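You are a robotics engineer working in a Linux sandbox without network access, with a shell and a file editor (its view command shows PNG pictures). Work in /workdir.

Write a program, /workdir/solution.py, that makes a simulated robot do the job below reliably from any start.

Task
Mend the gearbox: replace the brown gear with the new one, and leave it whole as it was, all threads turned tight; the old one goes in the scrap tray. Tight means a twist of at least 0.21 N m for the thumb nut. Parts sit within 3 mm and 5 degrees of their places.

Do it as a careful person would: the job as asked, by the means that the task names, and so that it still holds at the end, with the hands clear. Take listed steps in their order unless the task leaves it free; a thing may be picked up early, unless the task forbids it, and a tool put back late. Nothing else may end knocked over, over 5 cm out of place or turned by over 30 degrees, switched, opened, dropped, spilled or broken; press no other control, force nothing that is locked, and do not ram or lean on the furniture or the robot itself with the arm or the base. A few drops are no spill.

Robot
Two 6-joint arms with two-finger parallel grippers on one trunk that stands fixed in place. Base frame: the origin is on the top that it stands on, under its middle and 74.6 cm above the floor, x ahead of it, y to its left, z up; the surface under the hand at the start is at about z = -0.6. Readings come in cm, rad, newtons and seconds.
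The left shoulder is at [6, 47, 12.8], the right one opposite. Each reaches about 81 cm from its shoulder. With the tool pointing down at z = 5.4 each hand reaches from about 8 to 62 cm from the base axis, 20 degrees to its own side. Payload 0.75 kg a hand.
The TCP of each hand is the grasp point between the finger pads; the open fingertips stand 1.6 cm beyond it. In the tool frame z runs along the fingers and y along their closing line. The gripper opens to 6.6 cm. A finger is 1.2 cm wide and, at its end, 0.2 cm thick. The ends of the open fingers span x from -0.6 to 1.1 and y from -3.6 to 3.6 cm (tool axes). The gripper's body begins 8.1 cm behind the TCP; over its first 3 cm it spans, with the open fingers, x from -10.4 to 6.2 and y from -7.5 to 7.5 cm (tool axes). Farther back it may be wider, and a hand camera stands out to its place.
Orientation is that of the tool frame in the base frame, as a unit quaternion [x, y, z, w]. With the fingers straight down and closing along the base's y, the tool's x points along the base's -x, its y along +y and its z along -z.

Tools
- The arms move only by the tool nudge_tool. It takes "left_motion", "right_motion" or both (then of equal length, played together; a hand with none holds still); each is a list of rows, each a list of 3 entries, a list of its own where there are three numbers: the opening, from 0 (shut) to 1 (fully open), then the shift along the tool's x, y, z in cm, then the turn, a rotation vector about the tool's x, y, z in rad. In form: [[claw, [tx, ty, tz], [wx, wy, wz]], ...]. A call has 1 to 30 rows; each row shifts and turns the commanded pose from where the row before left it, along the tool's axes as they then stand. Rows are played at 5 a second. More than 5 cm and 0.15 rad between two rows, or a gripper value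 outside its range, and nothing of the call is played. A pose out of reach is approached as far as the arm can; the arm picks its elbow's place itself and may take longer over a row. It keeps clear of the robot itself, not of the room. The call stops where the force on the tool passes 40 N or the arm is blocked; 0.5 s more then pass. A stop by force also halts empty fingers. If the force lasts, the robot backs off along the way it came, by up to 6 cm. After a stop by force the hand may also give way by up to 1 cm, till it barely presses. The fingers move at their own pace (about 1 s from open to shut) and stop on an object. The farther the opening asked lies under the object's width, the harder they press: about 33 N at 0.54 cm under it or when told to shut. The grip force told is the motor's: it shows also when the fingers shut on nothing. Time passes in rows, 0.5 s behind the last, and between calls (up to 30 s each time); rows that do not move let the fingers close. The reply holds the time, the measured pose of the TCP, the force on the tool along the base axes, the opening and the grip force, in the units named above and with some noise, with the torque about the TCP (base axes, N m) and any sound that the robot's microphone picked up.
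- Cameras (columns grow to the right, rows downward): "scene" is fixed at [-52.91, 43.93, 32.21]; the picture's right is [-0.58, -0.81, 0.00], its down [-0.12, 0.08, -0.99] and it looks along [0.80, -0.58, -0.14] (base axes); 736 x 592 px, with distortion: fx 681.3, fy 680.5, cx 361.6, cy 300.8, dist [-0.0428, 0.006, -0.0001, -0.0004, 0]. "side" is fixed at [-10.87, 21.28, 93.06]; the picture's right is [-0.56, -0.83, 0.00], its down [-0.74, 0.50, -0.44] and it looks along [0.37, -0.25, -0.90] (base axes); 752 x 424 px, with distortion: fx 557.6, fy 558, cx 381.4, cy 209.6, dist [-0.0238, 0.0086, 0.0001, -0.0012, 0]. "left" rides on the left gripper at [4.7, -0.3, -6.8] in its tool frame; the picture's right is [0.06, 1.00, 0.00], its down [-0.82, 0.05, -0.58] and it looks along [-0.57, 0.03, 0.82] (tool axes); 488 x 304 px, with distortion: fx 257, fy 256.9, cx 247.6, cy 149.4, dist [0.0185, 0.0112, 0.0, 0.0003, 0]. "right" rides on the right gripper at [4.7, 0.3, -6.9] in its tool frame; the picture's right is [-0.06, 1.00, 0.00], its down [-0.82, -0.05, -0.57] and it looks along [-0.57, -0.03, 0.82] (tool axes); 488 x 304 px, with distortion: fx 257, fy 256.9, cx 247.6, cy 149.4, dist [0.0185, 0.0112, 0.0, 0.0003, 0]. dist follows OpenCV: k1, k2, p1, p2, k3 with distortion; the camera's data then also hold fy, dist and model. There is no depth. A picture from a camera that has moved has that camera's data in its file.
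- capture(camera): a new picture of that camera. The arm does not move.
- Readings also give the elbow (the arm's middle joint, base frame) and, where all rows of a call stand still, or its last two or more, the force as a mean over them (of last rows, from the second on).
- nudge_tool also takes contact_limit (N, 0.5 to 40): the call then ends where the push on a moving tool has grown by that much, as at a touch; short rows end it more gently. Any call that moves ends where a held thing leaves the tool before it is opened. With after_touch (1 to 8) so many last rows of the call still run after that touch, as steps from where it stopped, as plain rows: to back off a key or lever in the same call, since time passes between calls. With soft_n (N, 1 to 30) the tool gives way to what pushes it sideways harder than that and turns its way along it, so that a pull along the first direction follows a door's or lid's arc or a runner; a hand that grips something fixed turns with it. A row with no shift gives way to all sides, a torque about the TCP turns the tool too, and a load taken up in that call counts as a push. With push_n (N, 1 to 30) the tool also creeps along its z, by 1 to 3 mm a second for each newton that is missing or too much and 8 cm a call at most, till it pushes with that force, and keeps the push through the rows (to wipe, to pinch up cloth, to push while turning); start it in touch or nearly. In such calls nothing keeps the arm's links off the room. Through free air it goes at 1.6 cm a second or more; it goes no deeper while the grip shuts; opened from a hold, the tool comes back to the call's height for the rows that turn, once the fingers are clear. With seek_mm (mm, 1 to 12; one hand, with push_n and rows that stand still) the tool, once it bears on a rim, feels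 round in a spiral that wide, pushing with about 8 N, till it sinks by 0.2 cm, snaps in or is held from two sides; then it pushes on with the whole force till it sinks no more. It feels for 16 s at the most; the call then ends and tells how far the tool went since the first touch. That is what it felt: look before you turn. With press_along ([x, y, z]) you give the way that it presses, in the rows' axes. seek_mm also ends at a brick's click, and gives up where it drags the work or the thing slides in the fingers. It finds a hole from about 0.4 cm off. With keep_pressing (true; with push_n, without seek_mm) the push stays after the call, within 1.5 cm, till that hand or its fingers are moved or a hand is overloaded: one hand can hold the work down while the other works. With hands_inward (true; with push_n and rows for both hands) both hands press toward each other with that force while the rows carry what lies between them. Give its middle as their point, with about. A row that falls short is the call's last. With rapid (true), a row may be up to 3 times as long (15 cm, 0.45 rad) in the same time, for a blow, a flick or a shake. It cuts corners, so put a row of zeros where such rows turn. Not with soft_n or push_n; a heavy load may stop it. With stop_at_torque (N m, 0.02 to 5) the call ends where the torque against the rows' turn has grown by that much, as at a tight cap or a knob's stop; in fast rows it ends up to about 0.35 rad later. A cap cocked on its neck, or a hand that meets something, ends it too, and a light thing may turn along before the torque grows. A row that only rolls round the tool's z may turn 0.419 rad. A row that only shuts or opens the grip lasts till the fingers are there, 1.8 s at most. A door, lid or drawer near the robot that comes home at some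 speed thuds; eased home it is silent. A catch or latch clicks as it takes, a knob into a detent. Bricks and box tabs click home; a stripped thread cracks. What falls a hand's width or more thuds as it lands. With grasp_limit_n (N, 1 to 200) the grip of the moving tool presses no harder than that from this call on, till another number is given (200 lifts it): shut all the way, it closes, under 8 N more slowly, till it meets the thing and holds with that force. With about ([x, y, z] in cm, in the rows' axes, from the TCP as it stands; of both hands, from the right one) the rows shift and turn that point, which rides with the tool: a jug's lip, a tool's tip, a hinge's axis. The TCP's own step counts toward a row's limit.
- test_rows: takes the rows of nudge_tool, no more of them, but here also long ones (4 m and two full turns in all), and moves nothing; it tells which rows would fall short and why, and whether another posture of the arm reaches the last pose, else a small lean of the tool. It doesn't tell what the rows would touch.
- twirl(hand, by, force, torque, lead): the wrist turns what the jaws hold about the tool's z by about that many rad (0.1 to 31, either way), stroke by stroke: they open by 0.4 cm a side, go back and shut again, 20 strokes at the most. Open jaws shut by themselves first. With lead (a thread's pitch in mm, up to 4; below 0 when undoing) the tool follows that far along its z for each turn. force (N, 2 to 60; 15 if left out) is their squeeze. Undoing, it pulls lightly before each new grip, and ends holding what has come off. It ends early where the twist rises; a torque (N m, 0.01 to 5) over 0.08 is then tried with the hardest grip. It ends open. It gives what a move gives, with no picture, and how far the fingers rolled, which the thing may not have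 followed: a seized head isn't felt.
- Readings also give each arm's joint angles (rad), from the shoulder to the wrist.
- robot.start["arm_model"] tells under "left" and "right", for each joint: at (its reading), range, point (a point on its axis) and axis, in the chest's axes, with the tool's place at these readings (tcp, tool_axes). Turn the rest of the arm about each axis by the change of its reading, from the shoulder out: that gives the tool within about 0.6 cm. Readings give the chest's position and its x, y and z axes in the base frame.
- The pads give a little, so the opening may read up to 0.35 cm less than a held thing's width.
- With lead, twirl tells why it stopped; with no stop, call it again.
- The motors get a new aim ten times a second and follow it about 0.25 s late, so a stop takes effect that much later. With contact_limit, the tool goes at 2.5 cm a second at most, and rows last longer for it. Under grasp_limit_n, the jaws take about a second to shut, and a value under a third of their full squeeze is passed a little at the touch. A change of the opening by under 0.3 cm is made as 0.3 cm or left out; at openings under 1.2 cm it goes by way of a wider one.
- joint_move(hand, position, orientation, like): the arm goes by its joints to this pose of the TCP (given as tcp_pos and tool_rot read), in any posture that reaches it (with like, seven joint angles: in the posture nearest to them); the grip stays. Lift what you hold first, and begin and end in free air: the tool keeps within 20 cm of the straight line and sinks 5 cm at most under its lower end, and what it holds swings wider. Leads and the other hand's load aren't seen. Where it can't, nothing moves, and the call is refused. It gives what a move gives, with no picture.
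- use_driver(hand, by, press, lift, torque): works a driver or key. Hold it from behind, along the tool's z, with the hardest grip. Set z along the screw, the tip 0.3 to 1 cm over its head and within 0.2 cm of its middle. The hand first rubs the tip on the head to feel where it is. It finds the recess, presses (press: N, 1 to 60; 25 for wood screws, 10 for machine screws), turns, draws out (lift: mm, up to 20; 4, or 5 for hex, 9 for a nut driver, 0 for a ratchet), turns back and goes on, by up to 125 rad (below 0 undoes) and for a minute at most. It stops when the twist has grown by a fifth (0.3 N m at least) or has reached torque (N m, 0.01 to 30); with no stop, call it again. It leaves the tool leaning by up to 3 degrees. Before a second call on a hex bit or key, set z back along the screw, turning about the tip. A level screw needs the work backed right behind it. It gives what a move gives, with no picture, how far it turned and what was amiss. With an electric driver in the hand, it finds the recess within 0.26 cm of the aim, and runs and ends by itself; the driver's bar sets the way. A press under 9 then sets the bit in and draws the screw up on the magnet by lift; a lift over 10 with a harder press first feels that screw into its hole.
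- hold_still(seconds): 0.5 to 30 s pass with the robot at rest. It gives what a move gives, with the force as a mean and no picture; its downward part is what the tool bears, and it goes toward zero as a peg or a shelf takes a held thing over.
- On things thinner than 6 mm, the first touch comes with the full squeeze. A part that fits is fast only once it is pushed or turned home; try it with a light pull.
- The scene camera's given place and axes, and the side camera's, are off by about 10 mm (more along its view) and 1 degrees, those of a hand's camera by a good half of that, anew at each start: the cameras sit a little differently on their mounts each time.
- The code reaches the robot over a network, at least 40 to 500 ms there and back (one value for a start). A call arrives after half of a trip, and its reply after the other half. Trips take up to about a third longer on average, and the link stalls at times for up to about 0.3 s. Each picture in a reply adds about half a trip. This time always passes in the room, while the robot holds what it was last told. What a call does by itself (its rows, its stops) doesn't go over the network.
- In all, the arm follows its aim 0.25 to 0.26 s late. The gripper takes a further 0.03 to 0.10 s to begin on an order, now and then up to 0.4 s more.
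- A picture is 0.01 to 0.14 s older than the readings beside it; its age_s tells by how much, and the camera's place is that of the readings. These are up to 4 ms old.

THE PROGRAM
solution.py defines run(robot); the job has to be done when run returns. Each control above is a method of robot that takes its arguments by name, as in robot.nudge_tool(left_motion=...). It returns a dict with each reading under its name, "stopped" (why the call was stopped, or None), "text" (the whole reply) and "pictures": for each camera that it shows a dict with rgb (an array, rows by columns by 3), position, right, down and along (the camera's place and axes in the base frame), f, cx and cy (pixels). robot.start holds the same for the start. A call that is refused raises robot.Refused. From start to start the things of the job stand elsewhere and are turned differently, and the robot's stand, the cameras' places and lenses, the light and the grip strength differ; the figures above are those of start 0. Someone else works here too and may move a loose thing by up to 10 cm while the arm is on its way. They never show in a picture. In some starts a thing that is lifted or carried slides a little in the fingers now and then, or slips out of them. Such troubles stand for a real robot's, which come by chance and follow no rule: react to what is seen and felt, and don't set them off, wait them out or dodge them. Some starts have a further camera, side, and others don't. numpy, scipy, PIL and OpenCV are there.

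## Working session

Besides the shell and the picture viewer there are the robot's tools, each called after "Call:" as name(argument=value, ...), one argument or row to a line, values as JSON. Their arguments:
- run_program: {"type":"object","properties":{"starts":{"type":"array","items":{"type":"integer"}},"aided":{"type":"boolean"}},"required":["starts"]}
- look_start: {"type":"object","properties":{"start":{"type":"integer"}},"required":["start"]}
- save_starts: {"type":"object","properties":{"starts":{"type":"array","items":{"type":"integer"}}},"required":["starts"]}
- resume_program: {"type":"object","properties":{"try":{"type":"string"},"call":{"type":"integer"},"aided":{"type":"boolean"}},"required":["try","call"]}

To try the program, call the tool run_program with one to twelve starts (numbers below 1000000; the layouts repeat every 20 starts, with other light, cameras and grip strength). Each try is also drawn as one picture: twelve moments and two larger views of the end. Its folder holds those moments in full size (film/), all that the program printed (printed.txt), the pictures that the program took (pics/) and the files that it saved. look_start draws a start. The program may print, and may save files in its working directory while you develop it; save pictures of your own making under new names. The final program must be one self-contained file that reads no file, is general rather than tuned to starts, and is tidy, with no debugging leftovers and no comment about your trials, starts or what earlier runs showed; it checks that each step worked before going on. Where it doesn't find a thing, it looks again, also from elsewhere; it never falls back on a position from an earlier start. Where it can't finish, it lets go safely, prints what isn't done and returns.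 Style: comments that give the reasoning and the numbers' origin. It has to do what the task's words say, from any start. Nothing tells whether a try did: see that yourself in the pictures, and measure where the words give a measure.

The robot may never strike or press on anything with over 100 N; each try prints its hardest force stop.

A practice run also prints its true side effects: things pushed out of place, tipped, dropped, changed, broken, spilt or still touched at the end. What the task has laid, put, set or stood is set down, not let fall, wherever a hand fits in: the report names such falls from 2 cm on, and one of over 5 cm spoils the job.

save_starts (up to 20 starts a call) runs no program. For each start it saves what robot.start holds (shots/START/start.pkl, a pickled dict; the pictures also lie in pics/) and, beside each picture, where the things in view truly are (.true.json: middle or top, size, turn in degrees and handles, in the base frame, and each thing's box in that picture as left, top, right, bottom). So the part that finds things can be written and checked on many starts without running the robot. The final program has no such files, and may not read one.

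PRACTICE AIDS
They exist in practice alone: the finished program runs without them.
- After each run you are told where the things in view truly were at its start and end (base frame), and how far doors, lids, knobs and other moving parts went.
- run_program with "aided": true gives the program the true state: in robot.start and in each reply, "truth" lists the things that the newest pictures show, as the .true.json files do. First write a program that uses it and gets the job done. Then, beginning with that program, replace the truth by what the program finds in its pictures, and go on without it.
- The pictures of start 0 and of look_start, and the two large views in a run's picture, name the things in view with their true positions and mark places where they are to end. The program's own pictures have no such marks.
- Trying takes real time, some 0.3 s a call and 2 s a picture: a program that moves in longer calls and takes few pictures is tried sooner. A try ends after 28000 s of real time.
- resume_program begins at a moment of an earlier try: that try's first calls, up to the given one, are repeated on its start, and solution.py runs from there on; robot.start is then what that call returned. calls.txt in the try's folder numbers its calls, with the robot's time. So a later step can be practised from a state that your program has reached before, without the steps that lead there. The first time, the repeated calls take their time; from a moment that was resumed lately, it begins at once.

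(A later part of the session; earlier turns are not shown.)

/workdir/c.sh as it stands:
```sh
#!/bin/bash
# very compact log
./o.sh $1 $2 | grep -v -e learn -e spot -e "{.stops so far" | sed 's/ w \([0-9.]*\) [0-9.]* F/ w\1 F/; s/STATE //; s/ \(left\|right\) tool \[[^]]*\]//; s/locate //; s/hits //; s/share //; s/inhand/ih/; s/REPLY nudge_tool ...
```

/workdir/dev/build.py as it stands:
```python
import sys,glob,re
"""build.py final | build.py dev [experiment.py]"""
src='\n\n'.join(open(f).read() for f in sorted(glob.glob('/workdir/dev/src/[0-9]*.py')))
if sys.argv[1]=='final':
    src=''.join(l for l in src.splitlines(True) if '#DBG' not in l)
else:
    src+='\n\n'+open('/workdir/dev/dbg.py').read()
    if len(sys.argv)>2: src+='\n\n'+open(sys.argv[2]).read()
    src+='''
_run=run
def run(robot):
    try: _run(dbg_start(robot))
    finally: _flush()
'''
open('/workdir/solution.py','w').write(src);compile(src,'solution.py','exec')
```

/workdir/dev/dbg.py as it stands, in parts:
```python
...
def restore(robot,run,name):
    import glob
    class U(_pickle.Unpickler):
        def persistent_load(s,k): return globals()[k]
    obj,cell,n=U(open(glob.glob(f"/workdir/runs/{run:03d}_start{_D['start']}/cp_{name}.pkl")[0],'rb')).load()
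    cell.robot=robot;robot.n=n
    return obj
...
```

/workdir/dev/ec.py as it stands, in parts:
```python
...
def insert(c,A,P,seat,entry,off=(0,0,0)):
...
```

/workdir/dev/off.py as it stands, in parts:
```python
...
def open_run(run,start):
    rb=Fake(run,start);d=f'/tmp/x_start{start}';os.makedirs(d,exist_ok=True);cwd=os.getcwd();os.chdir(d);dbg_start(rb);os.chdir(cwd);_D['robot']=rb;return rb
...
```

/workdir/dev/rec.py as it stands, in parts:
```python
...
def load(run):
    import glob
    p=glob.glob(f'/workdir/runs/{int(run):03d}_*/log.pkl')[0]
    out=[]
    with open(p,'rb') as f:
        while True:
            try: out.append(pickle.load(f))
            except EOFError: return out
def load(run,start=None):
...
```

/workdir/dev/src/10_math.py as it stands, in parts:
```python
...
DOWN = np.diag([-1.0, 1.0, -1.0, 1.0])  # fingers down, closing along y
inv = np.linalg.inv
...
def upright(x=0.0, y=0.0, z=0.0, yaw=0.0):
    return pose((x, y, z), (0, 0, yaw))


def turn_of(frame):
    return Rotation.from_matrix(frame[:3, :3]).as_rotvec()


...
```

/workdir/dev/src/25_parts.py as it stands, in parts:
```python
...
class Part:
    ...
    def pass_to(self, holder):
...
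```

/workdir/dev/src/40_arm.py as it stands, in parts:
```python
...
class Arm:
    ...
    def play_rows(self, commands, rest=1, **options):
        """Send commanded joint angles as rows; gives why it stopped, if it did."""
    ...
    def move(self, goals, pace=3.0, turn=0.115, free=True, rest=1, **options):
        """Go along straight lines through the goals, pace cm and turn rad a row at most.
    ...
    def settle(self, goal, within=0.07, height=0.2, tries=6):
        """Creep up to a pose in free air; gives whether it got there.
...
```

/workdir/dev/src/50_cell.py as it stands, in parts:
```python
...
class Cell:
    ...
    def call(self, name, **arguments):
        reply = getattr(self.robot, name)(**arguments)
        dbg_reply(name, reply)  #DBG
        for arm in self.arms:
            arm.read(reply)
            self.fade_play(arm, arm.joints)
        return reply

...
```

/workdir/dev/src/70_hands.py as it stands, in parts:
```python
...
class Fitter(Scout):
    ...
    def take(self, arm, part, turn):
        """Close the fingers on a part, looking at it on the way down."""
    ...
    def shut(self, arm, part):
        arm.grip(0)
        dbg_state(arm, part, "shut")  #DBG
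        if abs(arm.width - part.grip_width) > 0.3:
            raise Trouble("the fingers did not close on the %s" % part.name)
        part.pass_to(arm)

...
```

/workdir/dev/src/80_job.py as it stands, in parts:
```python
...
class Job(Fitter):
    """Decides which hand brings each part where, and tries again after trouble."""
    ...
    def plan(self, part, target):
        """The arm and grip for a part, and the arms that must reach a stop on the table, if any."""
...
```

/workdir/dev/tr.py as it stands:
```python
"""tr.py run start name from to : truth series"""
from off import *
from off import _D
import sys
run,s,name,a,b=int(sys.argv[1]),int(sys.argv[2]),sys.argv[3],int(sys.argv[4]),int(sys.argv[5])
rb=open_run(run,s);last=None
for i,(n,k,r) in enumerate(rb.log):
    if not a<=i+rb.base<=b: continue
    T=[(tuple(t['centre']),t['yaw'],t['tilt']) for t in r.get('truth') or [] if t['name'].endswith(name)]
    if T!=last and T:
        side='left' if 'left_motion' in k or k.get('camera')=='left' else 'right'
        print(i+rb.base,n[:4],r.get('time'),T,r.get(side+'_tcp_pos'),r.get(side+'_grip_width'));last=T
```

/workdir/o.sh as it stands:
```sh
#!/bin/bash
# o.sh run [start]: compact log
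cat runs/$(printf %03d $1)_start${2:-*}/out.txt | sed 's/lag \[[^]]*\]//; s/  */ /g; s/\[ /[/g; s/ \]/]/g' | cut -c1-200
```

```bash
cd /workdir; echo S22;  ./c.sh 31 22 | grep -B4 -A6 TROUBLE | cut -c1-150; echo S25; ./c.sh 31 25 | grep -B8 -A4 TROUBLE | cut -c1-150 | head -56; for s in 17 19; do ./c.sh 31 $s | grep -B2 -A4 TROUBLE | cut -c1-150; done; grep -h -o "out of reach.*" runs/03[01]*/out.txt runs/029*/out.txt | cut -c50-150
```

```text
S22
[360] settle 4 [-0.06 0. 0.02] [0.04 -0.3 0.14]
[361] shut w2.55 F [6.5 -5.1 0.6] T [0.06 0.07 0.01] part [-1.07 9.99 0.01 0.13 0.31] true [-1.16 9.91 0.05 -0.05 0.]
[362] bridge bar 392 0.97 [-1.12 9.93 -0.03 0.12 0.3] true [-1.16 9.91 0.05 -0.05 0.] ih [-0.37 -0.01 -1.75 0.12 0.48]
[363]  896.5 {'stopped': 'stopped in row 9 (left hand): the held thing left the tool
[363] TROUBLE the bridge bar slipped out of the fingers [-1.27 9.72 0.05 0.95 0.]
[363] CHECKPOINT t363
[367] rectangle bridge bar 0.797 [-1.17 9.69 0. -0. 0.] [-1.27 9.72 0.05 0.95 0.]
[367] bridge bar 246 0.98 [-1.26 9.74 0.01 0.24 0.06] true [-1.27 9.72 0.05 0.95 0.]
[369] pinion 34 0.69 [-5.51 0.08 1.41 0.41 0.44] true [-5.55 -0.05 1.45 -0.05 0.]
[371] large gear 169 0.84 [4.61 0.02 1.4 0.01 0.09] true [4.6 0.06 1.45 -0.05 0.]
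[371] plan bridge bar left 0.871 0.0 True
S25
[128] pull w2.66 F [3.3 -3.5 -24.1] T [-0.33 -0.06 0.04] part [-10.8 0.01 5.78 -0.84 1.17] true [-10.75 0. 5.72 -0.26 0.]
[129] pull w2.66 F [-0.1 -1.1 -14.1] T [-0.07 0.06 0.12] part [-10.8 0.01 5.77 -0.92 1.17] true [-10.75 0. 5.72 -0.26 0.]
[134] settle 2 [0. 0.01 0.01] [-0.02 -0.17 0.27]
[135] shut w2.66 F [-3. 3.6 -0.5] T [-0.13 -0.09 0.] part [-10.8 0.01 5.77 -0.92 1.17] true [-10.75 0. 5.72 -1.26 0.]
[138] thumb nut 77 0.97 [-10.78 0.01 5.75 -90.48 1.07] true [-10.75 0.1 5.72 -90.26 1.] ih [-0.29 0. -1.97 111.91 0.53]
[139] pull w2.66 F [-0.8 -0.5 -3.3] T [-0.11 -0.04 0.05] part [-10.76 0.1 6.27 -90.5 1.34] true [-10.74 0.2 6.22 -90.26 1.]
[140] lifted w2.66 F [-0.3 0.3 -2.9] T [-0.07 -0.06 0.09] part [-10.73 0.07 7.8 -90.39 1.35] true [-10.65 0.09 7.72 -90.26 1.]
[141]  373.5 {'stopped': 'stopped in row 28 (left hand): the held thing left the tool
[141] TROUBLE the thumb nut slipped out of the fingers [-25.42 -0.41 0.02 80.74 180.]
[141] CHECKPOINT t141
[145] thumb nut 45 0.94 [-25.69 -0.47 -0.35 11.16 1.17] true [-25.42 -0.41 0.02 80.74 180.]
[145] CHECKPOINT s2
[145] STEP remove thumb nut
--
[502] thumb nut 51 0.65 [-10.84 -0.03 6.27 -165. 0.43] true [-10.85 0.01 6.22 -102.26 168.] ih [-0.61 0.01 -1.77 18.48 11.59]
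[502] thumb nut 53 0.67 [-10.84 -0.02 6.27 -164.94 0.65] true [-10.85 0.01 6.22 -102.26 168.] ih [-0.6 0.01 -1.78 18.59 11.47]
[507] settle 5 [-0.1 -0.03 -0.05] [0.02 0.33 -0.31]
[507] lined up w2.83 F [-2.2 5. -0.1] T [-0.04 -0.07 0.05] part [-10.69 0.03 6.36 -165.95 0.33] true [-10.75 0.1 6.22 -104.26 168.]
[508] on stud w2.83 F [-0.5 -0.6 2.8] T [0.03 0.01 -0.06] part [-10.61 0.04 5.71 -166.04 0.53] true [-10.65 0.09 5.62 -104.26 169.]
[511] SURPRISE 32.12 0.606
[511] thumb nut 50 0.62 [-10.6 0.34 5.67 -76.12 0.35] true [-10.75 0. 5.72 -16.26 180.] ih [-0.55 0. -1.98 18.37 11.52]
[511] thumb nut 40 0.49 [-10.3 1.05 6.46 -73.87 15.88] true [-10.75 0. 5.72 -16.26 180.] ih [-1.1 0.24 -1.06 18.11 26.24]
[511] TROUBLE the thumb nut does not sit well in the fingers [-10.75 0. 5.72 -16.26 180.]
[511] CHECKPOINT t511
[512]  1239.0 {'stopped': "stopped in row 7 (left hand): the force on the tool changed by as much as was asked
[512] TROUBLE the left arm stopped: stopped in row 7 (left hand): the force on the tool changed by as much as was asked
[512] CHECKPOINT t512
[513]  1241.1 {'stopped': "stopped in row 6 (left hand): the force on the tool changed by as much as was asked
[513] TROUBLE the left arm stopped: stopped in row 6 (left hand): the force on the tool changed by as much as was asked
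[513] CHECKPOINT t513
[514]  1243.2 {'stopped': "stopped in row 6 (left hand): the force on the tool changed by as much as was asked
[514] TROUBLE the left arm stopped: stopped in row 6 (left hand): the force on the tool changed by as much as was asked
[514] CHECKPOINT t514
[515]  1245.3 {'stopped': "stopped in row 6 (left hand): the force on the tool changed by as much as was asked
[515] TROUBLE the left arm stopped: stopped in row 6 (left hand): the force on the tool changed by as much as was asked
[515] CHECKPOINT t515
[516]  1247.4 {'stopped': "stopped in row 6 (left hand): the force on the tool changed by as much as was asked
[516] TROUBLE the left arm stopped: stopped in row 6 (left hand): the force on the tool changed by as much as was asked
[517]  1248.9 {'stopped': 'stopped in row 5 (left hand): the force on the tool passed its limit at 44 N (the readings are from after the stop)
[340] plan bridge bar right 0.433 180.0 True
[343] bridge bar 124 0.28 [12.32 -15.33 -0.02 -29.9 0.44] true [6.79 -15.29 -0.02 -29.56 0.]
[343] TROUBLE the bridge bar is not where it was [6.79 -15.29 -0.02 -29.56 0.]
[343] CHECKPOINT t343
[347] rectangle bridge bar 0.642 [6.77 -15.43 0. 150. 0.] [6.79 -15.29 -0.02 -29.56 0.]
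[347] bridge bar 217 1.00 [6.74 -15.37 0.08 -29.44 0.43] true [6.79 -15.29 -0.02 -29.56 0.]
[350] pinion 30 0.61 [-5.5 0.1 1.39 1.89 0.37] true [-5.49 -0.06 1.38 0.44 0.]
[333] plan bridge bar right 1.187 180.0 True
[335] bridge bar 255 0.59 [5.78 11.28 -0.09 0.24 0.77] true [10.81 11.19 -0.02 -0.12 0.]
[335] TROUBLE the bridge bar is not where it was [10.81 11.19 -0.02 -0.12 0.]
[335] CHECKPOINT t335
[339] rectangle bridge bar 0.832 [10.78 11.13 0. -0. 0.] [10.81 11.19 -0.02 -0.12 0.]
[339] bridge bar 200 0.87 [10.77 11.26 -0.01 0.26 0.26] true [10.81 11.19 -0.02 -0.12 0.]
[341] pinion 33 0.66 [-5.5 0.07 1.38 0.71 0.42] true [-5.51 -0.01 1.38 -0.12 0.]
'row 3 (row 3: joint 6 at its end (1 is at the shoulder); short by 0.2 cm and 0.087 rad)'}
"row 12 (row 12: the arm would meet the robot's body; short by 0.0 cm and 0.087 rad)"}
"row 1 (row 1: the arm would meet the robot's body; short by 0.1 cm and 0.105 rad)"}
```

```bash
cd /workdir/dev; cat > jt.py <<'E'
"""jt.py run start side from to : joints series"""
from off import *
import sys
run,s,side,a,b=int(sys.argv[1]),int(sys.argv[2]),sys.argv[3],int(sys.argv[4]),int(sys.argv[5])
rb=open_run(run,s)
if 'arm_model' in rb.start: print(np.array(rb.start['arm_model'][side]['range']).T)
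for i,(n,k,r) in enumerate(rb.log):
    if a<=i+rb.base<=b and n!='capture':
        rows=k.get(side+'_motion',[])
        print(i+rb.base,len(rows),np.sum([np.r_[x[1],x[2]] for x in rows],0),np.array(r.get(side+'_joint angles',[])),r.get(side+'_tcp_pos'),r.get(side+'_grip_width'),r.get(side+'_wrist_force'))
E
python3 jt.py 31 15 right 370 381; python3 jt.py 31 16 right 397 407; python3 jt.py 31 18 right 413 419
```

```text
[[-3.05 -1.82  0.    0.03 -3.05 -1.83 -3.05]
 [ 3.05  1.22  0.    3.11  3.05  2.2   3.05]]
371 7 [-0.18  0.42  1.83 -0.03 -0.01  0.  ] [ 1.15  0.3   0.    1.71 -0.03  1.16 -1.87] [23.3, -9.91, 6.7] 2.66 [1.9, 1.6, 9.3]
372 30 [ 0.7  -1.34 -0.63 -0.06 -0.    3.3 ] [1.12 0.32 0.   1.7  0.02 1.18 1.36] [23.78, -9.98, 6.62] 2.66 [1.3, 3.0, 4.3]
373 15 [ 0.28 -0.54  0.07 -0.03 -0.    1.41] [1.12 0.29 0.   1.74 0.01 1.14 2.81] [23.5, -10.21, 6.56] 2.66 [-0.3, -1.5, 2.9]
375 8 [ 0.35  0.11 -1.42 -0.    0.01  0.  ] [1.13 0.29 0.   1.74 0.01 1.14 2.81] [23.48, -10.2, 6.56] 2.66 [1.3, 1.9, -19.0]
376 3 [-0.03  0.13  0.8   0.    0.    0.  ] [1.13 0.29 0.   1.74 0.01 1.14 2.81] [23.49, -10.21, 6.57] 2.66 [-0.7, -1.7, -10.2]
377 2 [-0.45 -0.06  0.36  0.   -0.    0.07] [1.12 0.29 0.   1.74 0.01 1.13 2.87] [23.47, -10.21, 6.55] 2.66 [2.6, 5.7, -0.2]
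378 17 [ 0.36 -0.73  0.49 -0.05  0.    1.57] [1.13 0.29 0.   1.75 0.   1.12 3.05] [23.43, -10.18, 6.56] 2.66 [0.3, 4.7, -3.5]
379 30 [ 0.8  -0.59 -0.02 -0.05  0.    1.58] [] None None None
[[-3.05 -1.82  0.    0.03 -3.05 -1.83 -3.05]
 [ 3.05  1.22  0.    3.11  3.05  2.2   3.05]]
397 8 [ 0.19  0.36 -1.39 -0.01  0.01  0.  ] [ 1.08  0.37  0.    1.62 -0.02  1.19  2.14] [26.66, -9.16, 6.69] 2.67 [-4.6, 1.7, -12.4]
398 3 [-0.2  -0.34  1.16  0.01 -0.    0.  ] [ 1.08  0.36  0.    1.62 -0.02  1.18  2.14] [26.66, -9.17, 6.69] 2.67 [-2.4, 6.6, 3.4]
399 2 [0. 0. 0. 0. 0. 0.] [ 1.04  0.36  0.    1.63 -0.02  1.19  2.14] [27.94, -10.15, 6.51] 4.47 [1.8, 3.0, 0.6]
400 30 [ 0.91  1.17 -0.11  0.01 -0.01 -3.28] [ 1.07  0.39  0.    1.62 -0.04  1.19 -1.11] [27.3, -9.53, 5.85] 4.47 [2.3, 3.6, -0.9]
401 15 [ 0.38  0.66  0.02 -0.   -0.   -1.43] [ 1.07  0.38  0.    1.63 -0.03  1.17 -2.55] [27.21, -9.67, 5.81] 4.52 [2.6, 10.0, -2.6]
402 5 [-0.6  -0.91 -0.94  0.01  0.01 -0.03] [ 1.07  0.37  0.    1.64 -0.03  1.18 -2.56] [27.01, -9.75, 5.9] 4.51 [7.5, 11.9, -11.0]
403 5 [-0.13 -1.05 -1.13  0.02  0.02 -0.02] [ 1.07  0.37  0.    1.64 -0.03  1.18 -2.56] [26.76, -9.81, 5.93] 4.46 [8.0, 8.1, -17.0]
404 5 [-0.13 -0.83 -0.83  0.02  0.02 -0.  ] [ 1.08  0.37  0.    1.64 -0.04  1.19 -2.56] [26.59, -9.87, 5.97] 4.42 [9.5, 4.0, -21.0]
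405 5 [ 0.05 -0.79 -0.8   0.03  0.02 -0.01] [ 1.08  0.37  0.    1.64 -0.03  1.18 -2.56] [26.57, -9.84, 5.96] 4.35 [9.5, 2.9, -22.9]
406 2 [0. 0. 0. 0. 0. 0.] [ 1.09  0.37  0.    1.64 -0.02  1.17 -2.57] [26.11, -9.26, 5.85] 2.99 [-1.6, -2.9, -1.4]
407 2 [0. 0. 0. 0. 0. 0.] [ 1.09  0.37  0.    1.64 -0.02  1.17 -2.57] [26.15, -9.29, 5.85] 4.51 [0.6, 0.2, -1.0]
[[-3.05 -1.82  0.    0.03 -3.05 -1.83 -3.05]
 [ 3.05  1.22  0.    3.11  3.05  2.2   3.05]]
413 7 [-0.2  -0.02  1.66 -0.01 -0.01 -0.02] [ 1.49  0.29  0.    1.73 -0.07  1.1  -2.62] [10.79, -5.47, 6.98] 2.67 [2.2, 0.6, 5.8]
414 30 [ 1.07 -1.63 -0.57 -0.02 -0.01  3.31] [ 1.5   0.3   0.    1.71 -0.08  1.11 -1.43] [10.58, -5.0, 6.95] 2.67 [-0.1, -6.0, 5.4]
415 15 [ 0.26 -0.6  -0.   -0.01 -0.01  1.42] [ 1.5   0.3   0.    1.71 -0.08  1.11 -1.43] [10.58, -5.0, 6.95] 2.67 [-0.1, -6.7, 4.5]
417 9 [ 1.1  -0.32 -1.56 -0.01 -0.01  2.76] [] None None None
```

```bash
cd /workdir/dev; python3 tr.py 31 18 'new gear' 316 328; python3 jt.py 31 18 right 316 322 | tail -n +3;  python3 jt.py 31 25 left 140 141 | tail -n +3; cat > sk.py <<'E'
from off import *
for d in sorted(glob.glob('/workdir/runs/0[23]*')):
    run,s=int(d.split('/')[-1][:3]),int(d.split('start')[-1])
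    if run<29: continue
    L=load(run,s)
    for i,(n,k,r) in enumerate(L):
        if 'seek_mm' in k:
            side='left' if 'left_motion' in k else 'right'
            w=r[side+'_grip_width'];P=None
            for j in range(i,len(L)):
                q=L[j][2]
                if side+'_grip_width' not in q: continue
                if q[side+'_grip_width']>w+1: break
                P=np.array(q[side+'_tcp_pos'])
            if side+'_tcp_pos' in q: print(run,s,i,j,'%.1fs'%(r['time']-L[i-1][2]['time']),(r['stopped'] or '')[28:60],np.array(q[side+'_tcp_pos'])-P)
            if (run,s)==(31,16): T=r['text']
print(T)
E
python3 sk.py
```

```text
316 nudg 847.4 [((9.9, 6.0, 2.0), 93.0, 1)] [9.54, 7.23, 3.64] 1.95
319 nudg 850.5 [((9.9, 5.9, 2.0), 92.0, 0)] [10.42, 6.86, 3.57] 3.87
320 nudg 852.8 [((9.9, 6.0, 2.7), 118.0, 1)] [10.26, 5.93, 4.77] 3.87
322 nudg 855.2 [((9.9, 5.9, 2.0), 116.0, 0)] [11.08, 5.99, 5.01] 5.37
316 3 [0. 0. 0. 0. 0. 0.] [ 1.53  0.72  0.    1.11 -0.06  1.25  0.36] [9.54, 7.23, 3.64] 1.95 [-1.8, 12.6, 8.4]
318 2 [-0.2   0.04 -0.49 -0.   -0.01  0.  ] [ 1.53  0.72  0.    1.11 -0.06  1.25  0.36] [9.54, 7.23, 3.64] 1.95 [-3.1, 6.5, 2.1]
319 2 [0. 0. 0. 0. 0. 0.] [ 1.51  0.72  0.    1.11 -0.07  1.27  0.36] [10.42, 6.86, 3.57] 3.87 [-1.7, 2.5, 1.2]
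320 7 [-0.18 -0.81 -3.28  0.01  0.01  0.01] [ 1.51  0.72  0.    1.07 -0.06  1.37  0.36] [10.26, 5.93, 4.77] 3.87 [-1.5, 0.2, -4.0]
322 2 [0. 0. 0. 0. 0. 0.] [ 1.5   0.72  0.    1.07 -0.07  1.37  0.36] [11.08, 5.99, 5.01] 5.37 [0.8, 2.3, -3.2]
140 8 [ 0.11  0.05 -1.41 -0.   -0.    0.  ] [1.03 0.02 0.   2.   0.07 1.12 2.36] [22.14, 17.62, 9.67] 2.66 [-0.3, 0.3, -2.9]
141 29 [-0.21  7.14  6.29  0.01 -0.01  2.59] [ 0.87 -0.14  0.    2.42  0.07  0.83 -0.41] [21.46, 27.17, 3.98] 0.0 [0.1, -1.6, 2.6]
29 0 388 393 6.5s : it sank and bears again, or is [-0.08  0.2  -0.3 ]
29 0 418 424 17.4s  [0.04 0.07 0.01]
29 1 347 352 6.2s : it sank and bears again, or is [ 0.06  0.08 -0.24]
29 1 481 487 13.3s : it sank and bears again, or is [0. 0. 0.]
29 3 454 460 12.0s ): it sank and bears again, or i [-0.16 -0.07  0.01]
29 6 389 392 17.7s  [ 0.07  0.29 -0.31]
29 6 422 428 17.0s  [ 0.32 -0.1   0.  ]
30 10 363 366 11.1s : it sank and bears again, or is [0. 0. 0.]
30 10 505 511 14.7s : it sank and bears again, or is [ 0.06 -0.11  0.12]
30 11 351 356 5.8s ): it sank and bears again, or i [ 0.01  0.03 -0.21]
30 11 375 381 17.0s  [-0.99  0.29 -0.11]
30 12 529 535 12.2s : it sank and bears again, or is [-0.05  0.03 -0.09]
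30 4 425 431 3.4s ): the force on the tool passed  [-0.08 -0.02  0.02]
30 5 351 358 15.4s  [ 0.5   0.38 -0.09]
30 7 501 507 16.0s : it sank and bears again, or is [-0.03 -0.02  0.  ]
30 8 319 322 7.9s ): it sank and bears again, or i [-0.01 -0.03  0.  ]
30 8 352 355 6.9s : it sank and bears again, or is [ 0.04 -0.03  0.  ]
30 9 346 349 8.8s : it sank and bears again, or is [ 0.02 -0.04  0.  ]
30 9 385 388 18.0s  [-0.33 -0.39 -0.52]
30 9 420 426 8.8s ): it sank and bears again, or i [0.09 0.13 0.14]
31 14 367 376 9.2s ): it sank and bears again, or i [0.   0.11 0.01]
31 14 370 376 17.0s  [0.   0.11 0.01]
31 14 373 376 4.2s ): it sank and bears again, or i [0.   0.11 0.01]
31 15 312 316 7.9s ): it sank and bears again, or i [0.   0.   0.01]
31 15 351 354 6.5s : it sank and bears again, or is [-0.04 -0.01  0.  ]
31 16 329 332 9.6s ): it sank and bears again, or i [ 0.01 -0.09 -0.01]
31 16 393 399 17.0s  [ 1.28 -0.98 -0.18]
31 16 519 525 14.4s : it sank and bears again, or is [ 0.14 -0.15  0.16]
31 18 317 320 17.6s  [ 0.88 -0.37 -0.07]
31 18 355 358 9.2s : it sank and bears again, or is [ 0.   -0.02  0.  ]
31 19 515 521 17.4s  [0.46 0.03 0.  ]
31 19 632 636 7.4s : it sank and bears again, or is [ 0.06 -0.13  0.17]
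31 21 387 393 11.5s ): it sank and bears again, or i [0. 0. 0.]
31 21 607 611 10.9s : it sank and bears again, or is [0.02 0.01 0.  ]
31 25 339 342 14.9s : it sank and bears again, or is [-0.01  0.    0.  ]
31 25 392 398 17.5s  [0.48 0.15 0.  ]
time: 1329.3
left_tcp_pos: [22.14, 12.89, 7.29]
left_tool_rot: [-0.547, 0.834, -0.009, -0.067]
left_wrist_force: [0.1, -1.4, 3.3]
left_mean force: [-1.93, 1.34, 6.16]
left_torque: [-0.17, -0.18, 0.04]
left_grip_width: 2.67
left_grasp_force: 32.7
left_joint angles: [1.059, 0.162, 0.0, 1.908, 0.154, 1.047, 2.143]
left_elbow: [11.3, 37.71, 41.41]
right_tcp_pos: [21.07, -37.94, 31.01]
right_tool_rot: [0.032, 0.999, -0.004, 0.004]
right_wrist_force: [-0.3, -0.6, -2.2]
right_mean force: [1.54, 2.44, 3.08]
right_torque: [-0.04, -0.08, 0.01]
right_grip_width: 4.48
right_grasp_force: 0.0
right_joint angles: [0.555, -0.56, 0.0, 1.806, -0.012, 1.894, 0.614]
right_elbow: [-3.31, -52.7, 41.4]
left joints allow a turn about the tool's z of: [5.061, -0.873]
the left tool went since the first touch: [-0.03, 0.2, -0.31]
chest position: [-0.01, -0.02, 12.8]
chest axes: [[1.0, 0.0, 0.0], [0.0, 1.0, 0.0], [0.0, 0.0, 1.0]]
stops so far: 1, the hardest at 40 N
stopped in row 3 (left hand): it sank and bears again, or is held from two sides; the commanded pose is now the measured one
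```

```bash
cd /workdir; grep -h -o "'stopped': .*" runs/03*/out.txt | sed 's/[0-9.]\+/N/g; s/left/X/; s/right/X/; s/, .stops so.*//; s/, .the X tool.*//; s/, .the [a-z]* tool.*//' | cut -c1-260 | sort | uniq -c; for x in "31 16" "31 18" "30 11" "31 14" "31 19" "30 9"; do ./c.sh $x | grep -B2 -A1 "{'the .* tool went" | cut -c1-140; done
```

```text
      5 'stopped': "stopped in row N (X hand): the force on the tool changed by as much as was asked; the commanded pose now lies on the row's line, as far along as the tool got", 'stopped in row N (left hand)': "the force on the tool changed by as much as was asked; 
     20 'stopped': 'stopped in row N (X hand): it sank and bears again, or is held from two sides; the commanded pose is now the measured one'
      7 'stopped': 'stopped in row N (X hand): the force on the tool passed its limit at N N (the readings are from after the stop); the commanded pose is now the measured one'
      2 'stopped': 'stopped in row N (X hand): the held thing left the tool; the commanded pose is now the measured one', 'stopped in row N (left hand)': 'the held thing left the tool; the commanded pose is now the measured one'}
      3 'stopped': 'stopped in row N (X hand): the torque grew by the amount asked; the commanded pose is now the measured one'
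      1 'stopped': 'stopped in row N (X hand): the torque grew by the amount asked; the commanded pose is now the measured one', 'stopped in row N (left hand)': 'the torque grew by the amount asked; the commanded pose is now the measured one'}
      5 'stopped': 'stopped in row N (X hand): the torque grew by the amount asked; the commanded pose is now the measured one', 'stopped in row N (right hand)': 'the torque grew by the amount asked; the commanded pose is now the measured one'}
[390] lined up w2.67 F [0. 1.4 1.6] T [-0.05 0.06 -0.07] part [10.81 0.02 6.32 -43.91 0.12] true [10.82 -0.09 6.08 -44.12 0.]
[391] on stud w2.67 F [-0.7 -0.5 13.] T [-0.16 0.14 -0.09] part [10.8 0.07 5.86 -44.18 0.11] true [10.83 0.01 5.68 -44.12 0.]
[393]  987.9 {'the right tool went since the first touch': [0.02, -0.04, -0.06]}
[393] sought w2.68 F [-6. 0.2 6.1] T [-0.08 -0.05 0.03] part [10.75 0.09 5.81 -41.69 1.73] true [10.83 0.01 5.68 -42.12 0.]
[314] lower 0 w1.95 F [-0.2 1.4 1.9] T [-0.09 0.06 0.06] part [-1.41 -0.02 1.71 15.79 0.13] true [-1.37 -0. 1.62 177.37 0.]
[315] lower 0 w1.95 F [-0.2 -0.4 6.4] T [-0.21 0.03 -0.04] part [-1.44 -0.04 1.52 15.94 0.13] true [-1.46 0.01 1.42 177.37 0.]
[317]  847.4 {'the right tool went since the first touch': [0.0, -0.05, 0.0]}
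[317] lower 1 w1.95 F [-1.8 12.6 8.4] T [-0.2 -0.01 -0.06] part [-1.44 -0.05 1.48 17.07 1.79] true [-1.46 0.01 1.32 176.37 1.]
[372] lined up w2.66 F [0. 1.8 1.9] T [-0.01 0.05 0.03] part [10.79 -0.02 6.28 -74.26 0.1] true [10.84 -0.08 6.08 -74.28 0.]
[373] on stud w2.66 F [-2.7 -1.5 8.8] T [-0.33 -0.14 -0.01] part [10.8 0.05 5.81 -74.28 0.17] true [10.82 0.02 5.68 -74.28 0.]
[375]  918.3 {'the right tool went since the first touch': [-0.01, 0.03, -0.09]}
[375] sought w2.66 F [6.6 -2.5 4.1] T [0.17 -0.04 -0.14] part [10.78 0.07 5.74 -75.47 0.82] true [10.82 0.02 5.68 -75.28 0.]
[367] lower 1 w2.54 F [-1.2 -2.8 -0.1] T [0.19 -0.02 -0.01] part [0.11 0.22 4.99 -1.01 0.26] true [0.12 0.19 3.92 -1.4 5.]
[368] lower 0 w2.54 F [0.4 -2.9 16.3] T [-0.33 0.17 -0.35] part [0.12 0.23 4.98 -1.01 0.26] true [0.12 0.19 3.92 -1.4 5.]
[370]  918.3 {'the right tool went since the first touch': [-0.19, 0.06, -0.05]}
[370] lower 1 w2.56 F [2.9 -13.3 8.9] T [0.19 0.01 0.36] part [0.05 0.06 4.91 -1.34 0.71] true [-0.01 0.01 3.92 -0.4 5.]
[512] lined up w2.68 F [-1. -0.6 -3.3] T [-0.03 -0.07 0.01] part [-10.75 -0.03 6.28 -105.51 0.24] true [-10.72 -0.02 6.28 -105.12 1.]
[513] on stud w2.68 F [0. 0.7 7.] T [0.1 0.06 -0.07] part [-10.63 0.05 5.98 -105.38 0.38] true [-10.61 0.08 5.98 -105.12 0.]
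[515]  1139.3 {'the left tool went since the first touch': [0.04, 0.05, -0.11]}
[515] sought w2.67 F [-6. 8. 5.3] T [-0.3 0.09 -0.09] part [-10.85 0.01 5.6 -106.58 1.19] true [-10.82 -0.01 5.68 -106.12 0.]
[382] lower 0 w2.55 F [-0.3 2.3 2.2] T [0.08 0.02 -0.01] part [0.08 0.07 5.25 0.03 0.18] true [0.05 0.06 5.22 0.42 1.]
[383] lower 0 w2.55 F [-2.7 4.3 4.4] T [0.14 0.13 0.] part [0.07 0.06 5.14 0.03 0.18] true [0.05 0.06 5.12 0.42 1.]
[385]  900.5 {'the left tool went since the first touch': [-0.07, -0.04, -0.35]}
[385] lower 1 w2.55 F [-3.6 10.2 5.8] T [-0.02 0.2 -0.47] part [0.1 -0.01 3.91 0.93 1.2] true [0.04 -0.04 3.92 0.42 1.]
```

```bash
cd /workdir/dev; cat > kp.py <<'E'
from off import *
for run,s in [(31,13),(31,17),(31,22),(31,16)]:
  rb=open_run(run,s);R={}
  with open(f'/workdir/runs/{run:03d}_start{s}/joints.pkl','rb') as f:
    while True:
        try: n,side,j0,l0,cm,j1,free,J,F=pickle.load(f)
        except EOFError: break
        r=rb.log[n][2]
        if r['stopped']: continue
        tau=J[:3].T@np.array(r[side+'_wrist_force'])/100+J[3:].T@np.array(r[side+'_torque'])
        R.setdefault(side,[]).append(np.r_[n,free,cm[-1]-j1,-tau])
  for side,A in R.items():
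    A=np.array(A);B=A[A[:,1]==0];lag,tau=B[:,2:8],B[:,8:]
    k=(lag*tau).sum(0)/(tau*tau).sum(0)
    print(s,side,len(B),'Kp',1/k,'lag sd',lag.std(0)*1e3,'resid mrad',(lag-k*tau).std(0)*1e3)
    if s==16 and side=='right':
        for a in A[(A[:,0]>=390)&(A[:,0]<=399)]: print(a[0],a[2:8]*1e3,a[8:]*k*1e3)
E
python3 kp.py
```

```text
13 left 68 Kp [ 92.66 327.36 281.11 170.46 259.46  15.86] lag sd [ 4.99 11.27  8.65  3.85  8.12  9.31] resid mrad [3.68 8.79 5.65 3.69 7.29 6.4 ]
13 right 59 Kp [116.09 322.18 282.   140.77 413.36  18.18] lag sd [ 4.95 10.75  7.75  3.7   7.17  9.98] resid mrad [3.87 9.15 4.77 3.08 6.81 6.19]
17 left 63 Kp [169.82 412.26 277.24 694.88 415.88  23.02] lag sd [ 4.46 11.17  8.61  3.99  7.55  8.04] resid mrad [4.08 9.47 4.27 3.98 7.25 5.55]
17 right 67 Kp [148.6  341.94 244.43 268.55 342.71  14.89] lag sd [ 5.06 10.25  8.96  3.37  7.88 10.44] resid mrad [4.73 8.37 6.2  3.19 7.17 5.77]
22 left 128 Kp [173.48 433.41 280.11 193.9  853.44  13.69] lag sd [ 4.35 11.48  8.96  3.97  7.69 12.75] resid mrad [ 3.73 10.17  5.15  3.86  7.6   7.87]
22 right 1 Kp [ 14.4   41.15 179.75 -71.52 -26.65   2.03] lag sd [0. 0. 0. 0. 0. 0.] resid mrad [0. 0. 0. 0. 0. 0.]
16 left 69 Kp [147.19 340.14 259.72 236.18 335.21  16.53] lag sd [ 5.09 12.12  8.7   3.72  7.34 10.82] resid mrad [4.52 9.96 4.57 3.62 6.89 8.06]
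16 right 61 Kp [  355.54   367.13   284.49 21096.93   430.41    13.94] lag sd [ 4.92 11.85  9.26  3.56  7.87 10.59] resid mrad [4.52 9.18 5.   3.56 7.53 6.37]
391.0 [ 1.93 15.31 12.41  2.95 -8.81  4.65] [-0.21 14.55 10.79 -0.   -0.95 -5.99]
392.0 [ 1.93 10.61  6.41  2.    0.29  3.99] [ 1.79  9.94  8.01  0.01 -0.12 -2.84]
395.0 [ -2.94 -10.31  13.84  -2.13 -10.48  -4.3 ] [-8.2  11.61 12.17 -0.05  1.28 10.74]
397.0 [ -4.1  -23.58 -14.89  -0.16  17.18  -5.58] [ -5.8  -13.45 -10.87  -0.04   0.93  -3.07]
398.0 [ -5.18 -10.51   6.5    1.94  -0.21  -6.9 ] [-6.62  4.63  8.29 -0.04  2.02  5.77]
```

```bash
cd /workdir/dev; grep CHECK ../runs/031_start13/out.txt | head -3; cat > e2.py <<'E'
def run(robot):
    c=restore(robot,31,'s1');nut=c.nuts[0]
    arm,turn,_=c.plan(nut,None)
    c.take(arm,nut,turn);home=arm.tool
    m=arm.side+'_motion'
    def N(rows,**k): 
        r=c.call('nudge_tool',**{m:[[0,list(x[:3]),list(x[3:])] for x in rows]},**k);return r
    Z=[0]*6
    tricks={'none':lambda:N([Z]),
      'contact':lambda:N([[.3,0,0,0,0,0]]*2,contact_limit=.5),
      'torque':lambda:N([[0,0,0,0,.02,0]]*3+[[0,0,0,0,-.02,0]]*3,stop_at_torque=.02),
      'seek1':lambda:N([Z]*3,push_n=2,seek_mm=1),
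      'soft':lambda:N([Z]*10,soft_n=1),
      'push':lambda:N([Z]*5,push_n=1),
      'joint':lambda:c.call('joint_move',hand=arm.side,position=arm.reading[:3,3].tolist(),orientation=Rotation.from_matrix(arm.reading[:3,:3]).as_quat().tolist())}
    for name,f in tricks.items():
        lag=np.zeros(6);lag[0]=.025
        arm.play_rows([arm.joints+lag]);t0=c.call('nudge_tool',**{m:[[0,[0]*3,[0]*3]]})['time'];F0=arm.force;p0=arm.reading[:3,3]
        try: r=f()
        except robot.Refused as e: r=dict(stopped='REFUSED '+str(e),time=t0)
        j=arm.joints;F=arm.force;p1=arm.reading[:3,3];nut.pass_to(None)
        c.call('nudge_tool',**{m:[[1,[0]*3,[0]*3]]*3});arm.opening=6.6
        print(name,'%.1fs'%(r['time']-t0),F0,F,p1-p0,'jump',(arm.joints-j)*1e3,(r['stopped'] or '')[28:200])
        arm.lag=np.zeros(6);arm.settle(home);arm.settle(home);c.shut(arm,nut)
E
python3 build.py dev e2.py
```

```text
[37] CHECKPOINT s0
[58] CHECKPOINT s1
[158] CHECKPOINT s2
```

Call:
resume_program(
  try="031_start13",
  call=58,
  aided=true,
)

```text
start 13: the program ran to its end; ended at 213 s after 62 calls; force stops 0; side effects: gd nut0 is still touched; picture: runs/032_start13/film.png
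truly, at the start (base frame, cm): brass pinion middle [13.5, 5.2, 3.2], turned -60.0 degrees; large gear middle [18.5, -3.6, 1.7], turned -60.0 degrees; new gear middle [25.0, -23.6, 0.3], turned 103.0 degrees; bridge bar middle [16.2, 0.4, 3.6], turned -60.0 degrees; hand wheel middle [13.5, 5.2, 6.9], turned -60.0 degrees; thumb nut middle [10.8, 9.7, 4.9], turned -60.0 degrees; thumb nut middle [21.6, -8.9, 4.9], turned -60.0 degrees; brown gear middle [15.5, 1.7, 1.7], turned -60.0 degrees; scrap top [37.6, -19.9, -0.5], turned -58.0 degrees; leaflet middle [44.1, 9.0, 12.4], turned -66.0 degrees; scrap tray middle [37.6, -19.9, 0.4], turned -58.0 degrees; oil can middle [75.0, -23.2, 8.4], turned -48.0 degrees
truly, at the end (base frame, cm): brass pinion middle [13.5, 5.1, 3.2], turned -60.0 degrees; large gear middle [18.5, -3.6, 1.7], turned -60.0 degrees; new gear middle [25.0, -23.6, 0.3], turned 103.0 degrees; bridge bar middle [16.2, 0.4, 3.6], turned -60.0 degrees; hand wheel middle [23.7, 11.5, 1.7], turned -119.0 degrees; thumb nut middle [10.8, 9.7, 4.9], turned -60.0 degrees; thumb nut middle [21.6, -8.9, 4.9], turned -60.0 degrees; brown gear middle [15.5, 1.7, 1.7], turned -60.0 degrees; scrap top [37.6, -19.9, -0.5], turned -58.0 degrees; leaflet middle [44.1, 9.0, 12.4], turned -66.0 degrees; scrap tray middle [37.6, -19.9, 0.4], turned -58.0 degrees
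none 0.8s [4.4 0.5 2.4] [4.  1.2 2.5] [0. 0. 0.] jump [ 1.28  1.12 -1.51 -3.97  3.22  5.06] 
contact 1.0s [6.8 2.  4.1] [-1.3  0.  -0.3] [ 0.   -0.01 -0.01] jump [ 1.29  0.94 -1.62 -3.97  3.49  3.15] : the force on the tool changed by as much as was asked; the commanded pose now lies on the row's line, as far along as the tool got
torque 1.1s [4.8 0.7 0.1] [ 0.2 -1.7  3.2] [ 0.   -0.02 -0.01] jump [ 1.65  0.02 -0.07 -8.12 -7.9   7.53] : the torque grew by the amount asked; the commanded pose is now the measured one
seek1 17.6s [5.  2.2 0.9] [-1.1  6.5  4.8] [-0.01  0.   -0.02] jump [-0.85 -0.46  0.66 -0.02 -0.23 -0.84] 
soft 2.6s [0.7 3.9 3.9] [0.4 3.3 1.7] [0.01 0.   0.  ] jump [ 6.51  1.71  0.94  2.05 -1.78 -6.43] 
push 1.6s [3.3 2.5 0.2] [3.6 3.1 1.7] [0. 0. 0.] jump [-0.3   1.12 -1.6  -1.02  2.24 -2.38] 
joint 0.8s [2.4 1.7 0.7] [0.5 0.4 6.2] [ 0.   -0.01  0.  ] jump [-0.65  0.62 -0.87 -1.    2.04 -0.19]
```

```bash
cd /workdir/dev; python3 jt.py 32 13 left 64 90 | cut -c1-170
```

```text
[[-3.05 -1.82  0.    0.03 -3.05 -1.83 -3.05]
 [ 3.05  1.22  0.    3.11  3.05  2.2   3.05]]
64 8 [ 0.06  0.06  2.81 -0.01  0.01 -0.05] [ 1.44  0.21  0.    1.89 -0.03  1.07  0.78] [11.52, 9.76, 6.07] 4.45 [0.1, -1.3, 1.0]
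65 2 [-0.09 -0.07 -0.75  0.01 -0.01 -0.  ] [ 1.44  0.2   0.    1.89 -0.03  1.06  0.79] [11.52, 9.81, 6.08] 4.45 [1.1, -6.2, -0.9]
66 2 [-0.21 -0.2  -0.32  0.01 -0.01 -0.  ] [ 1.44  0.2   0.    1.89 -0.03  1.06  0.79] [11.53, 9.81, 6.2] 4.45 [0.4, -3.9, -1.8]
67 2 [ 0.2  -0.33 -0.07  0.   -0.    0.01] [ 1.44  0.2   0.    1.89 -0.03  1.07  0.79] [11.32, 9.81, 6.3] 4.45 [1.0, 1.3, -2.3]
68 2 [-0.28  0.23  0.74 -0.01  0.01 -0.01] [ 1.44  0.2   0.    1.89 -0.02  1.07  0.79] [11.34, 9.75, 6.14] 4.45 [-2.2, 5.5, 0.2]
69 2 [0. 0. 0. 0. 0. 0.] [ 1.44  0.2   0.    1.89 -0.03  1.07  0.79] [11.38, 9.76, 6.19] 2.66 [-1.1, 5.6, 0.6]
71 2 [ 0.87 -0.64 -0.26  0.   -0.    0.03] [ 1.44  0.2   0.    1.89 -0.03  1.07  0.79] [11.38, 9.77, 6.19] 2.66 [5.0, 0.2, 2.7]
72 1 [0 0 0 0 0 0] [ 1.44  0.2   0.    1.89 -0.03  1.07  0.8 ] [11.38, 9.76, 6.19] 2.66 [4.4, 0.5, 2.4]
73 1 [0 0 0 0 0 0] [ 1.44  0.2   0.    1.89 -0.03  1.07  0.8 ] [11.38, 9.76, 6.19] 2.66 [4.0, 1.2, 2.5]
74 3 [0 0 0 0 0 0] [ 1.44  0.2   0.    1.89 -0.04  1.07  0.8 ] [11.4, 9.78, 6.19] 6.57 [-0.4, 1.5, -0.8]
75 2 [0. 0. 0. 0. 0. 0.] [ 1.44  0.2   0.    1.89 -0.03  1.07  0.8 ] [11.38, 9.76, 6.19] 2.66 [-0.2, 0.1, 0.8]
76 2 [ 0.66 -0.7  -0.03  0.    0.    0.02] [ 1.45  0.2   0.    1.89 -0.04  1.07  0.8 ] [11.38, 9.77, 6.2] 2.66 [7.7, 1.4, 3.9]
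77 1 [0 0 0 0 0 0] [ 1.45  0.2   0.    1.89 -0.04  1.07  0.79] [11.38, 9.76, 6.19] 2.68 [6.8, 2.0, 4.1]
78 2 [0.6 0.  0.  0.  0.  0. ] [ 1.45  0.2   0.    1.89 -0.04  1.07  0.79] [11.38, 9.75, 6.18] 2.66 [-1.3, 0.0, -0.3]
79 3 [0 0 0 0 0 0] [ 1.45  0.2   0.    1.89 -0.04  1.07  0.79] [11.4, 9.77, 6.19] 6.57 [0.9, 0.5, -1.4]
80 2 [ 0.03  0.22 -0.18  0.01  0.01 -0.01] [ 1.44  0.2   0.    1.89 -0.03  1.07  0.79] [11.32, 9.8, 6.2] 6.57 [-0.6, -4.2, -0.9]
81 2 [0. 0. 0. 0. 0. 0.] [ 1.44  0.2   0.    1.89 -0.02  1.07  0.78] [11.35, 9.8, 6.2] 2.66 [0.1, -6.6, 0.7]
82 2 [ 0.64 -0.9   0.16  0.    0.    0.03] [ 1.44  0.2   0.    1.89 -0.02  1.07  0.79] [11.35, 9.81, 6.21] 2.66 [4.4, 0.5, 1.0]
83 1 [0 0 0 0 0 0] [ 1.44  0.2   0.    1.89 -0.02  1.07  0.79] [11.35, 9.81, 6.21] 2.66 [4.8, 0.7, 0.1]
84 6 [ 0.  0.  0.  0. -0.  0.] [ 1.44  0.21  0.    1.88 -0.02  1.08  0.78] [11.35, 9.79, 6.2] 2.66 [0.2, -1.7, 3.2]
85 3 [0 0 0 0 0 0] [ 1.44  0.21  0.    1.88 -0.02  1.07  0.78] [11.45, 9.64, 6.2] 6.57 [1.2, -4.1, -0.1]
86 2 [ 0.38  0.04 -0.18  0.   -0.    0.01] [ 1.44  0.2   0.    1.89 -0.02  1.07  0.78] [11.39, 9.89, 6.13] 6.57 [1.1, -6.1, -1.2]
87 2 [-0.32 -0.34 -0.37  0.01 -0.01  0.  ] [ 1.44  0.2   0.    1.89 -0.02  1.07  0.78] [11.26, 9.88, 6.18] 6.57 [0.4, -2.3, -2.6]
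88 2 [-0.26  0.24  0.6  -0.01  0.01 -0.01] [ 1.44  0.2   0.    1.89 -0.02  1.07  0.78] [11.38, 9.85, 6.22] 6.57 [-2.3, 4.5, -0.1]
89 2 [-0.05 -0.05  0.02  0.   -0.    0.  ] [ 1.44  0.2   0.    1.89 -0.02  1.07  0.78] [11.38, 9.85, 6.19] 6.57 [-1.0, 5.3, 0.2]
90 2 [-0.05 -0.05 -0.01  0.   -0.   -0.  ] [ 1.44  0.21  0.    1.88 -0.02  1.07  0.78] [11.43, 9.65, 6.25] 6.57 [-0.6, 3.7, -0.4]
```

```bash
cd /workdir/dev; cat > e2.py <<'E'
def run(robot):
    c=restore(robot,31,'s1');nut=c.nuts[0]
    arm,turn,_=c.plan(nut,None)
    c.take(arm,nut,turn);home=arm.tool
    m=arm.side+'_motion'
    def N(rows,g=0,**k): 
        r=c.call('nudge_tool',**{m:[[g,list(x[:3]),list(x[3:])] for x in rows]},**k);return r
    Z=[0]*6
    def off():
        lag=np.zeros(6);lag[0]=.03;arm.play_rows([arm.joints+lag]);return N([Z])
    seek=lambda:N([Z]*3,push_n=4,seek_mm=4)
    tq=lambda:N([[0,0,0,0,.02,0]]*3+[[0,0,0,0,-.02,0]]*3,stop_at_torque=.02)
    jm=lambda:c.call('joint_move',hand=arm.side,position=arm.reading[:3,3].tolist(),orientation=Rotation.from_matrix(arm.reading[:3,:3]).as_quat().tolist())
    for name,fs,g in [('off',[off],.68),('off',[off],.5),('off',[off],1),('seek',[seek],.68),('seek',[seek],.68),('seek',[seek],1),('off jm',[off,jm],.68),('seek jm',[seek,jm],.68),('seek tq',[seek,tq],.68)]:
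        st=[(f()['stopped'] or '-')[28:40] for f in fs]
        j=arm.joints;F=arm.force;nut.pass_to(None)
        N([Z]*2,g);arm.opening=6.6*g
        print(name,g,st,F,arm.force,'jump',(arm.joints-j)*1e3)
        arm.lag=np.zeros(6);arm.settle(home);arm.settle(home);c.shut(arm,nut)
E
python3 build.py dev e2.py
```

```text
(no output)
```

Call:
resume_program(
  try="031_start13",
  call=58,
  aided=true,
)

```text
start 13: the program ran to its end; ended at 286 s after 74 calls; force stops 0; side effects: gd nut0 is still touched; picture: runs/033_start13/film.png
truly, at the start (base frame, cm): brass pinion middle [13.5, 5.2, 3.2], turned -60.0 degrees; large gear middle [18.5, -3.6, 1.7], turned -60.0 degrees; new gear middle [25.0, -23.6, 0.3], turned 103.0 degrees; bridge bar middle [16.2, 0.4, 3.6], turned -60.0 degrees; hand wheel middle [13.5, 5.2, 6.9], turned -60.0 degrees; thumb nut middle [10.8, 9.7, 4.9], turned -60.0 degrees; thumb nut middle [21.6, -8.9, 4.9], turned -60.0 degrees; brown gear middle [15.5, 1.7, 1.7], turned -60.0 degrees; scrap top [37.6, -19.9, -0.5], turned -58.0 degrees; leaflet middle [44.1, 9.0, 12.4], turned -66.0 degrees; scrap tray middle [37.6, -19.9, 0.4], turned -58.0 degrees; oil can middle [75.0, -23.2, 8.4], turned -48.0 degrees
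truly, at the end (base frame, cm): brass pinion middle [13.5, 5.1, 3.2], turned -60.0 degrees; large gear middle [18.5, -3.6, 1.7], turned -60.0 degrees; new gear middle [25.0, -23.6, 0.3], turned 103.0 degrees; bridge bar middle [16.2, 0.4, 3.6], turned -60.0 degrees; hand wheel middle [23.7, 11.5, 1.7], turned -119.0 degrees; thumb nut middle [10.8, 9.7, 4.9], turned -60.0 degrees; thumb nut middle [21.6, -8.9, 4.9], turned -60.0 degrees; brown gear middle [15.5, 1.7, 1.7], turned -60.0 degrees; scrap top [37.6, -19.9, -0.5], turned -58.0 degrees; leaflet middle [44.1, 9.0, 12.4], turned -66.0 degrees; scrap tray middle [37.6, -19.9, 0.4], turned -58.0 degrees
off 0.68 [''] [3.6 0.5 0. ] [ 1.1  0.2 -0.3] jump [-0.13 -0.65  0.96 -2.09 -1.21 -1.63]
off 0.5 [''] [9.3 0.3 0.5] [ 5.6  1.9 -0.6] jump [  9.82   0.92  -1.37   2.08   1.32 -10.21]
off 1 [''] [ 6.2 -1.2  4. ] [-0.4  1.1 -1.4] jump [ 0.64  0.63 -0.88 -3.08  1.16 -0.39]
seek 0.68 [': it sank an'] [-0.3  1.4  0.2] [ 0.5  1.1 -0.3] jump [ 0.53 -0.17  0.37 -3.01  0.84  1.97]
seek 0.68 [''] [5.1 1.4 5. ] [ 0.  -1.1 -0.4] jump [-1.06  0.11 -0.16 -0.   -0.04 -2.96]
seek 1 [''] [4.7 3.7 5.3] [ 0.5  1.1 -0.1] jump [ 0.06  2.06 -2.52 -1.78  4.08 -1.09]
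off jm 0.68 ['', ''] [0.  1.6 6.7] [1.  0.1 0.4] jump [ 0.86  0.31 -0.4  -3.05  1.02  0.45]
seek jm 0.68 ['', ''] [-0.2  0.4  8.8] [-0.2  0.2 -0.6] jump [ 0.32  0.44 -0.54 -3.03  1.13  1.79]
seek tq 0.68 ['', ''] [ 3.7  8.9 10.1] [ 0.1  0.1 -0.3] jump [ 0.33  0.24 -0.67 -3.05  1.37  1.81]
```

```bash
cd /workdir/dev; cat > e2.py <<'E'
def run(robot):
    c=Job(robot)
    for arm in c.arms:
        arm.move([upright(21, y, c.HIGH) @ DOWN for y in (arm.reading[1, 3], 37 * arm.outward)])
    out=[]
    for arm in c.arms:
      for z in (2.5,7,12):
        for x,y in [(11,5),(9,0),(13,0),(16,0),(8,9),(4,10),(0,11),(4,14),(0,15),(12,9),(9,13),(11,-5),(14,5),(0,19),(7,4)]:
            before=arm.reading;rows=[];P=[]
            base=np.arctan2(y*arm.outward-47*arm.outward,x-6)
            P=[upright(22,y*arm.outward,z,base-2.9)@DOWN]+[upright(x,y*arm.outward,z,base+a)@DOWN for a in np.linspace(-2.9,2.9,24)]
            P.insert(0,upright(22,y*arm.outward,z,base-1.5)@DOWN)
            for p in P:
                s=inv(before)@p;rows.append([.68,s[:3,3].tolist(),turn_of(s).tolist()]);before=p
            try: t=robot.test_rows(**{arm.side+'_motion':rows})['text']
            except robot.Refused as e: t='REFUSED '+str(e)
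            out.append((arm.side,P,t))
    _pickle.dump(out,open('probe.pkl','wb'))
    for k in (0,3,60): print(out[k][2][:700])
E
python3 build.py dev e2.py
```

```text
(no output)
```

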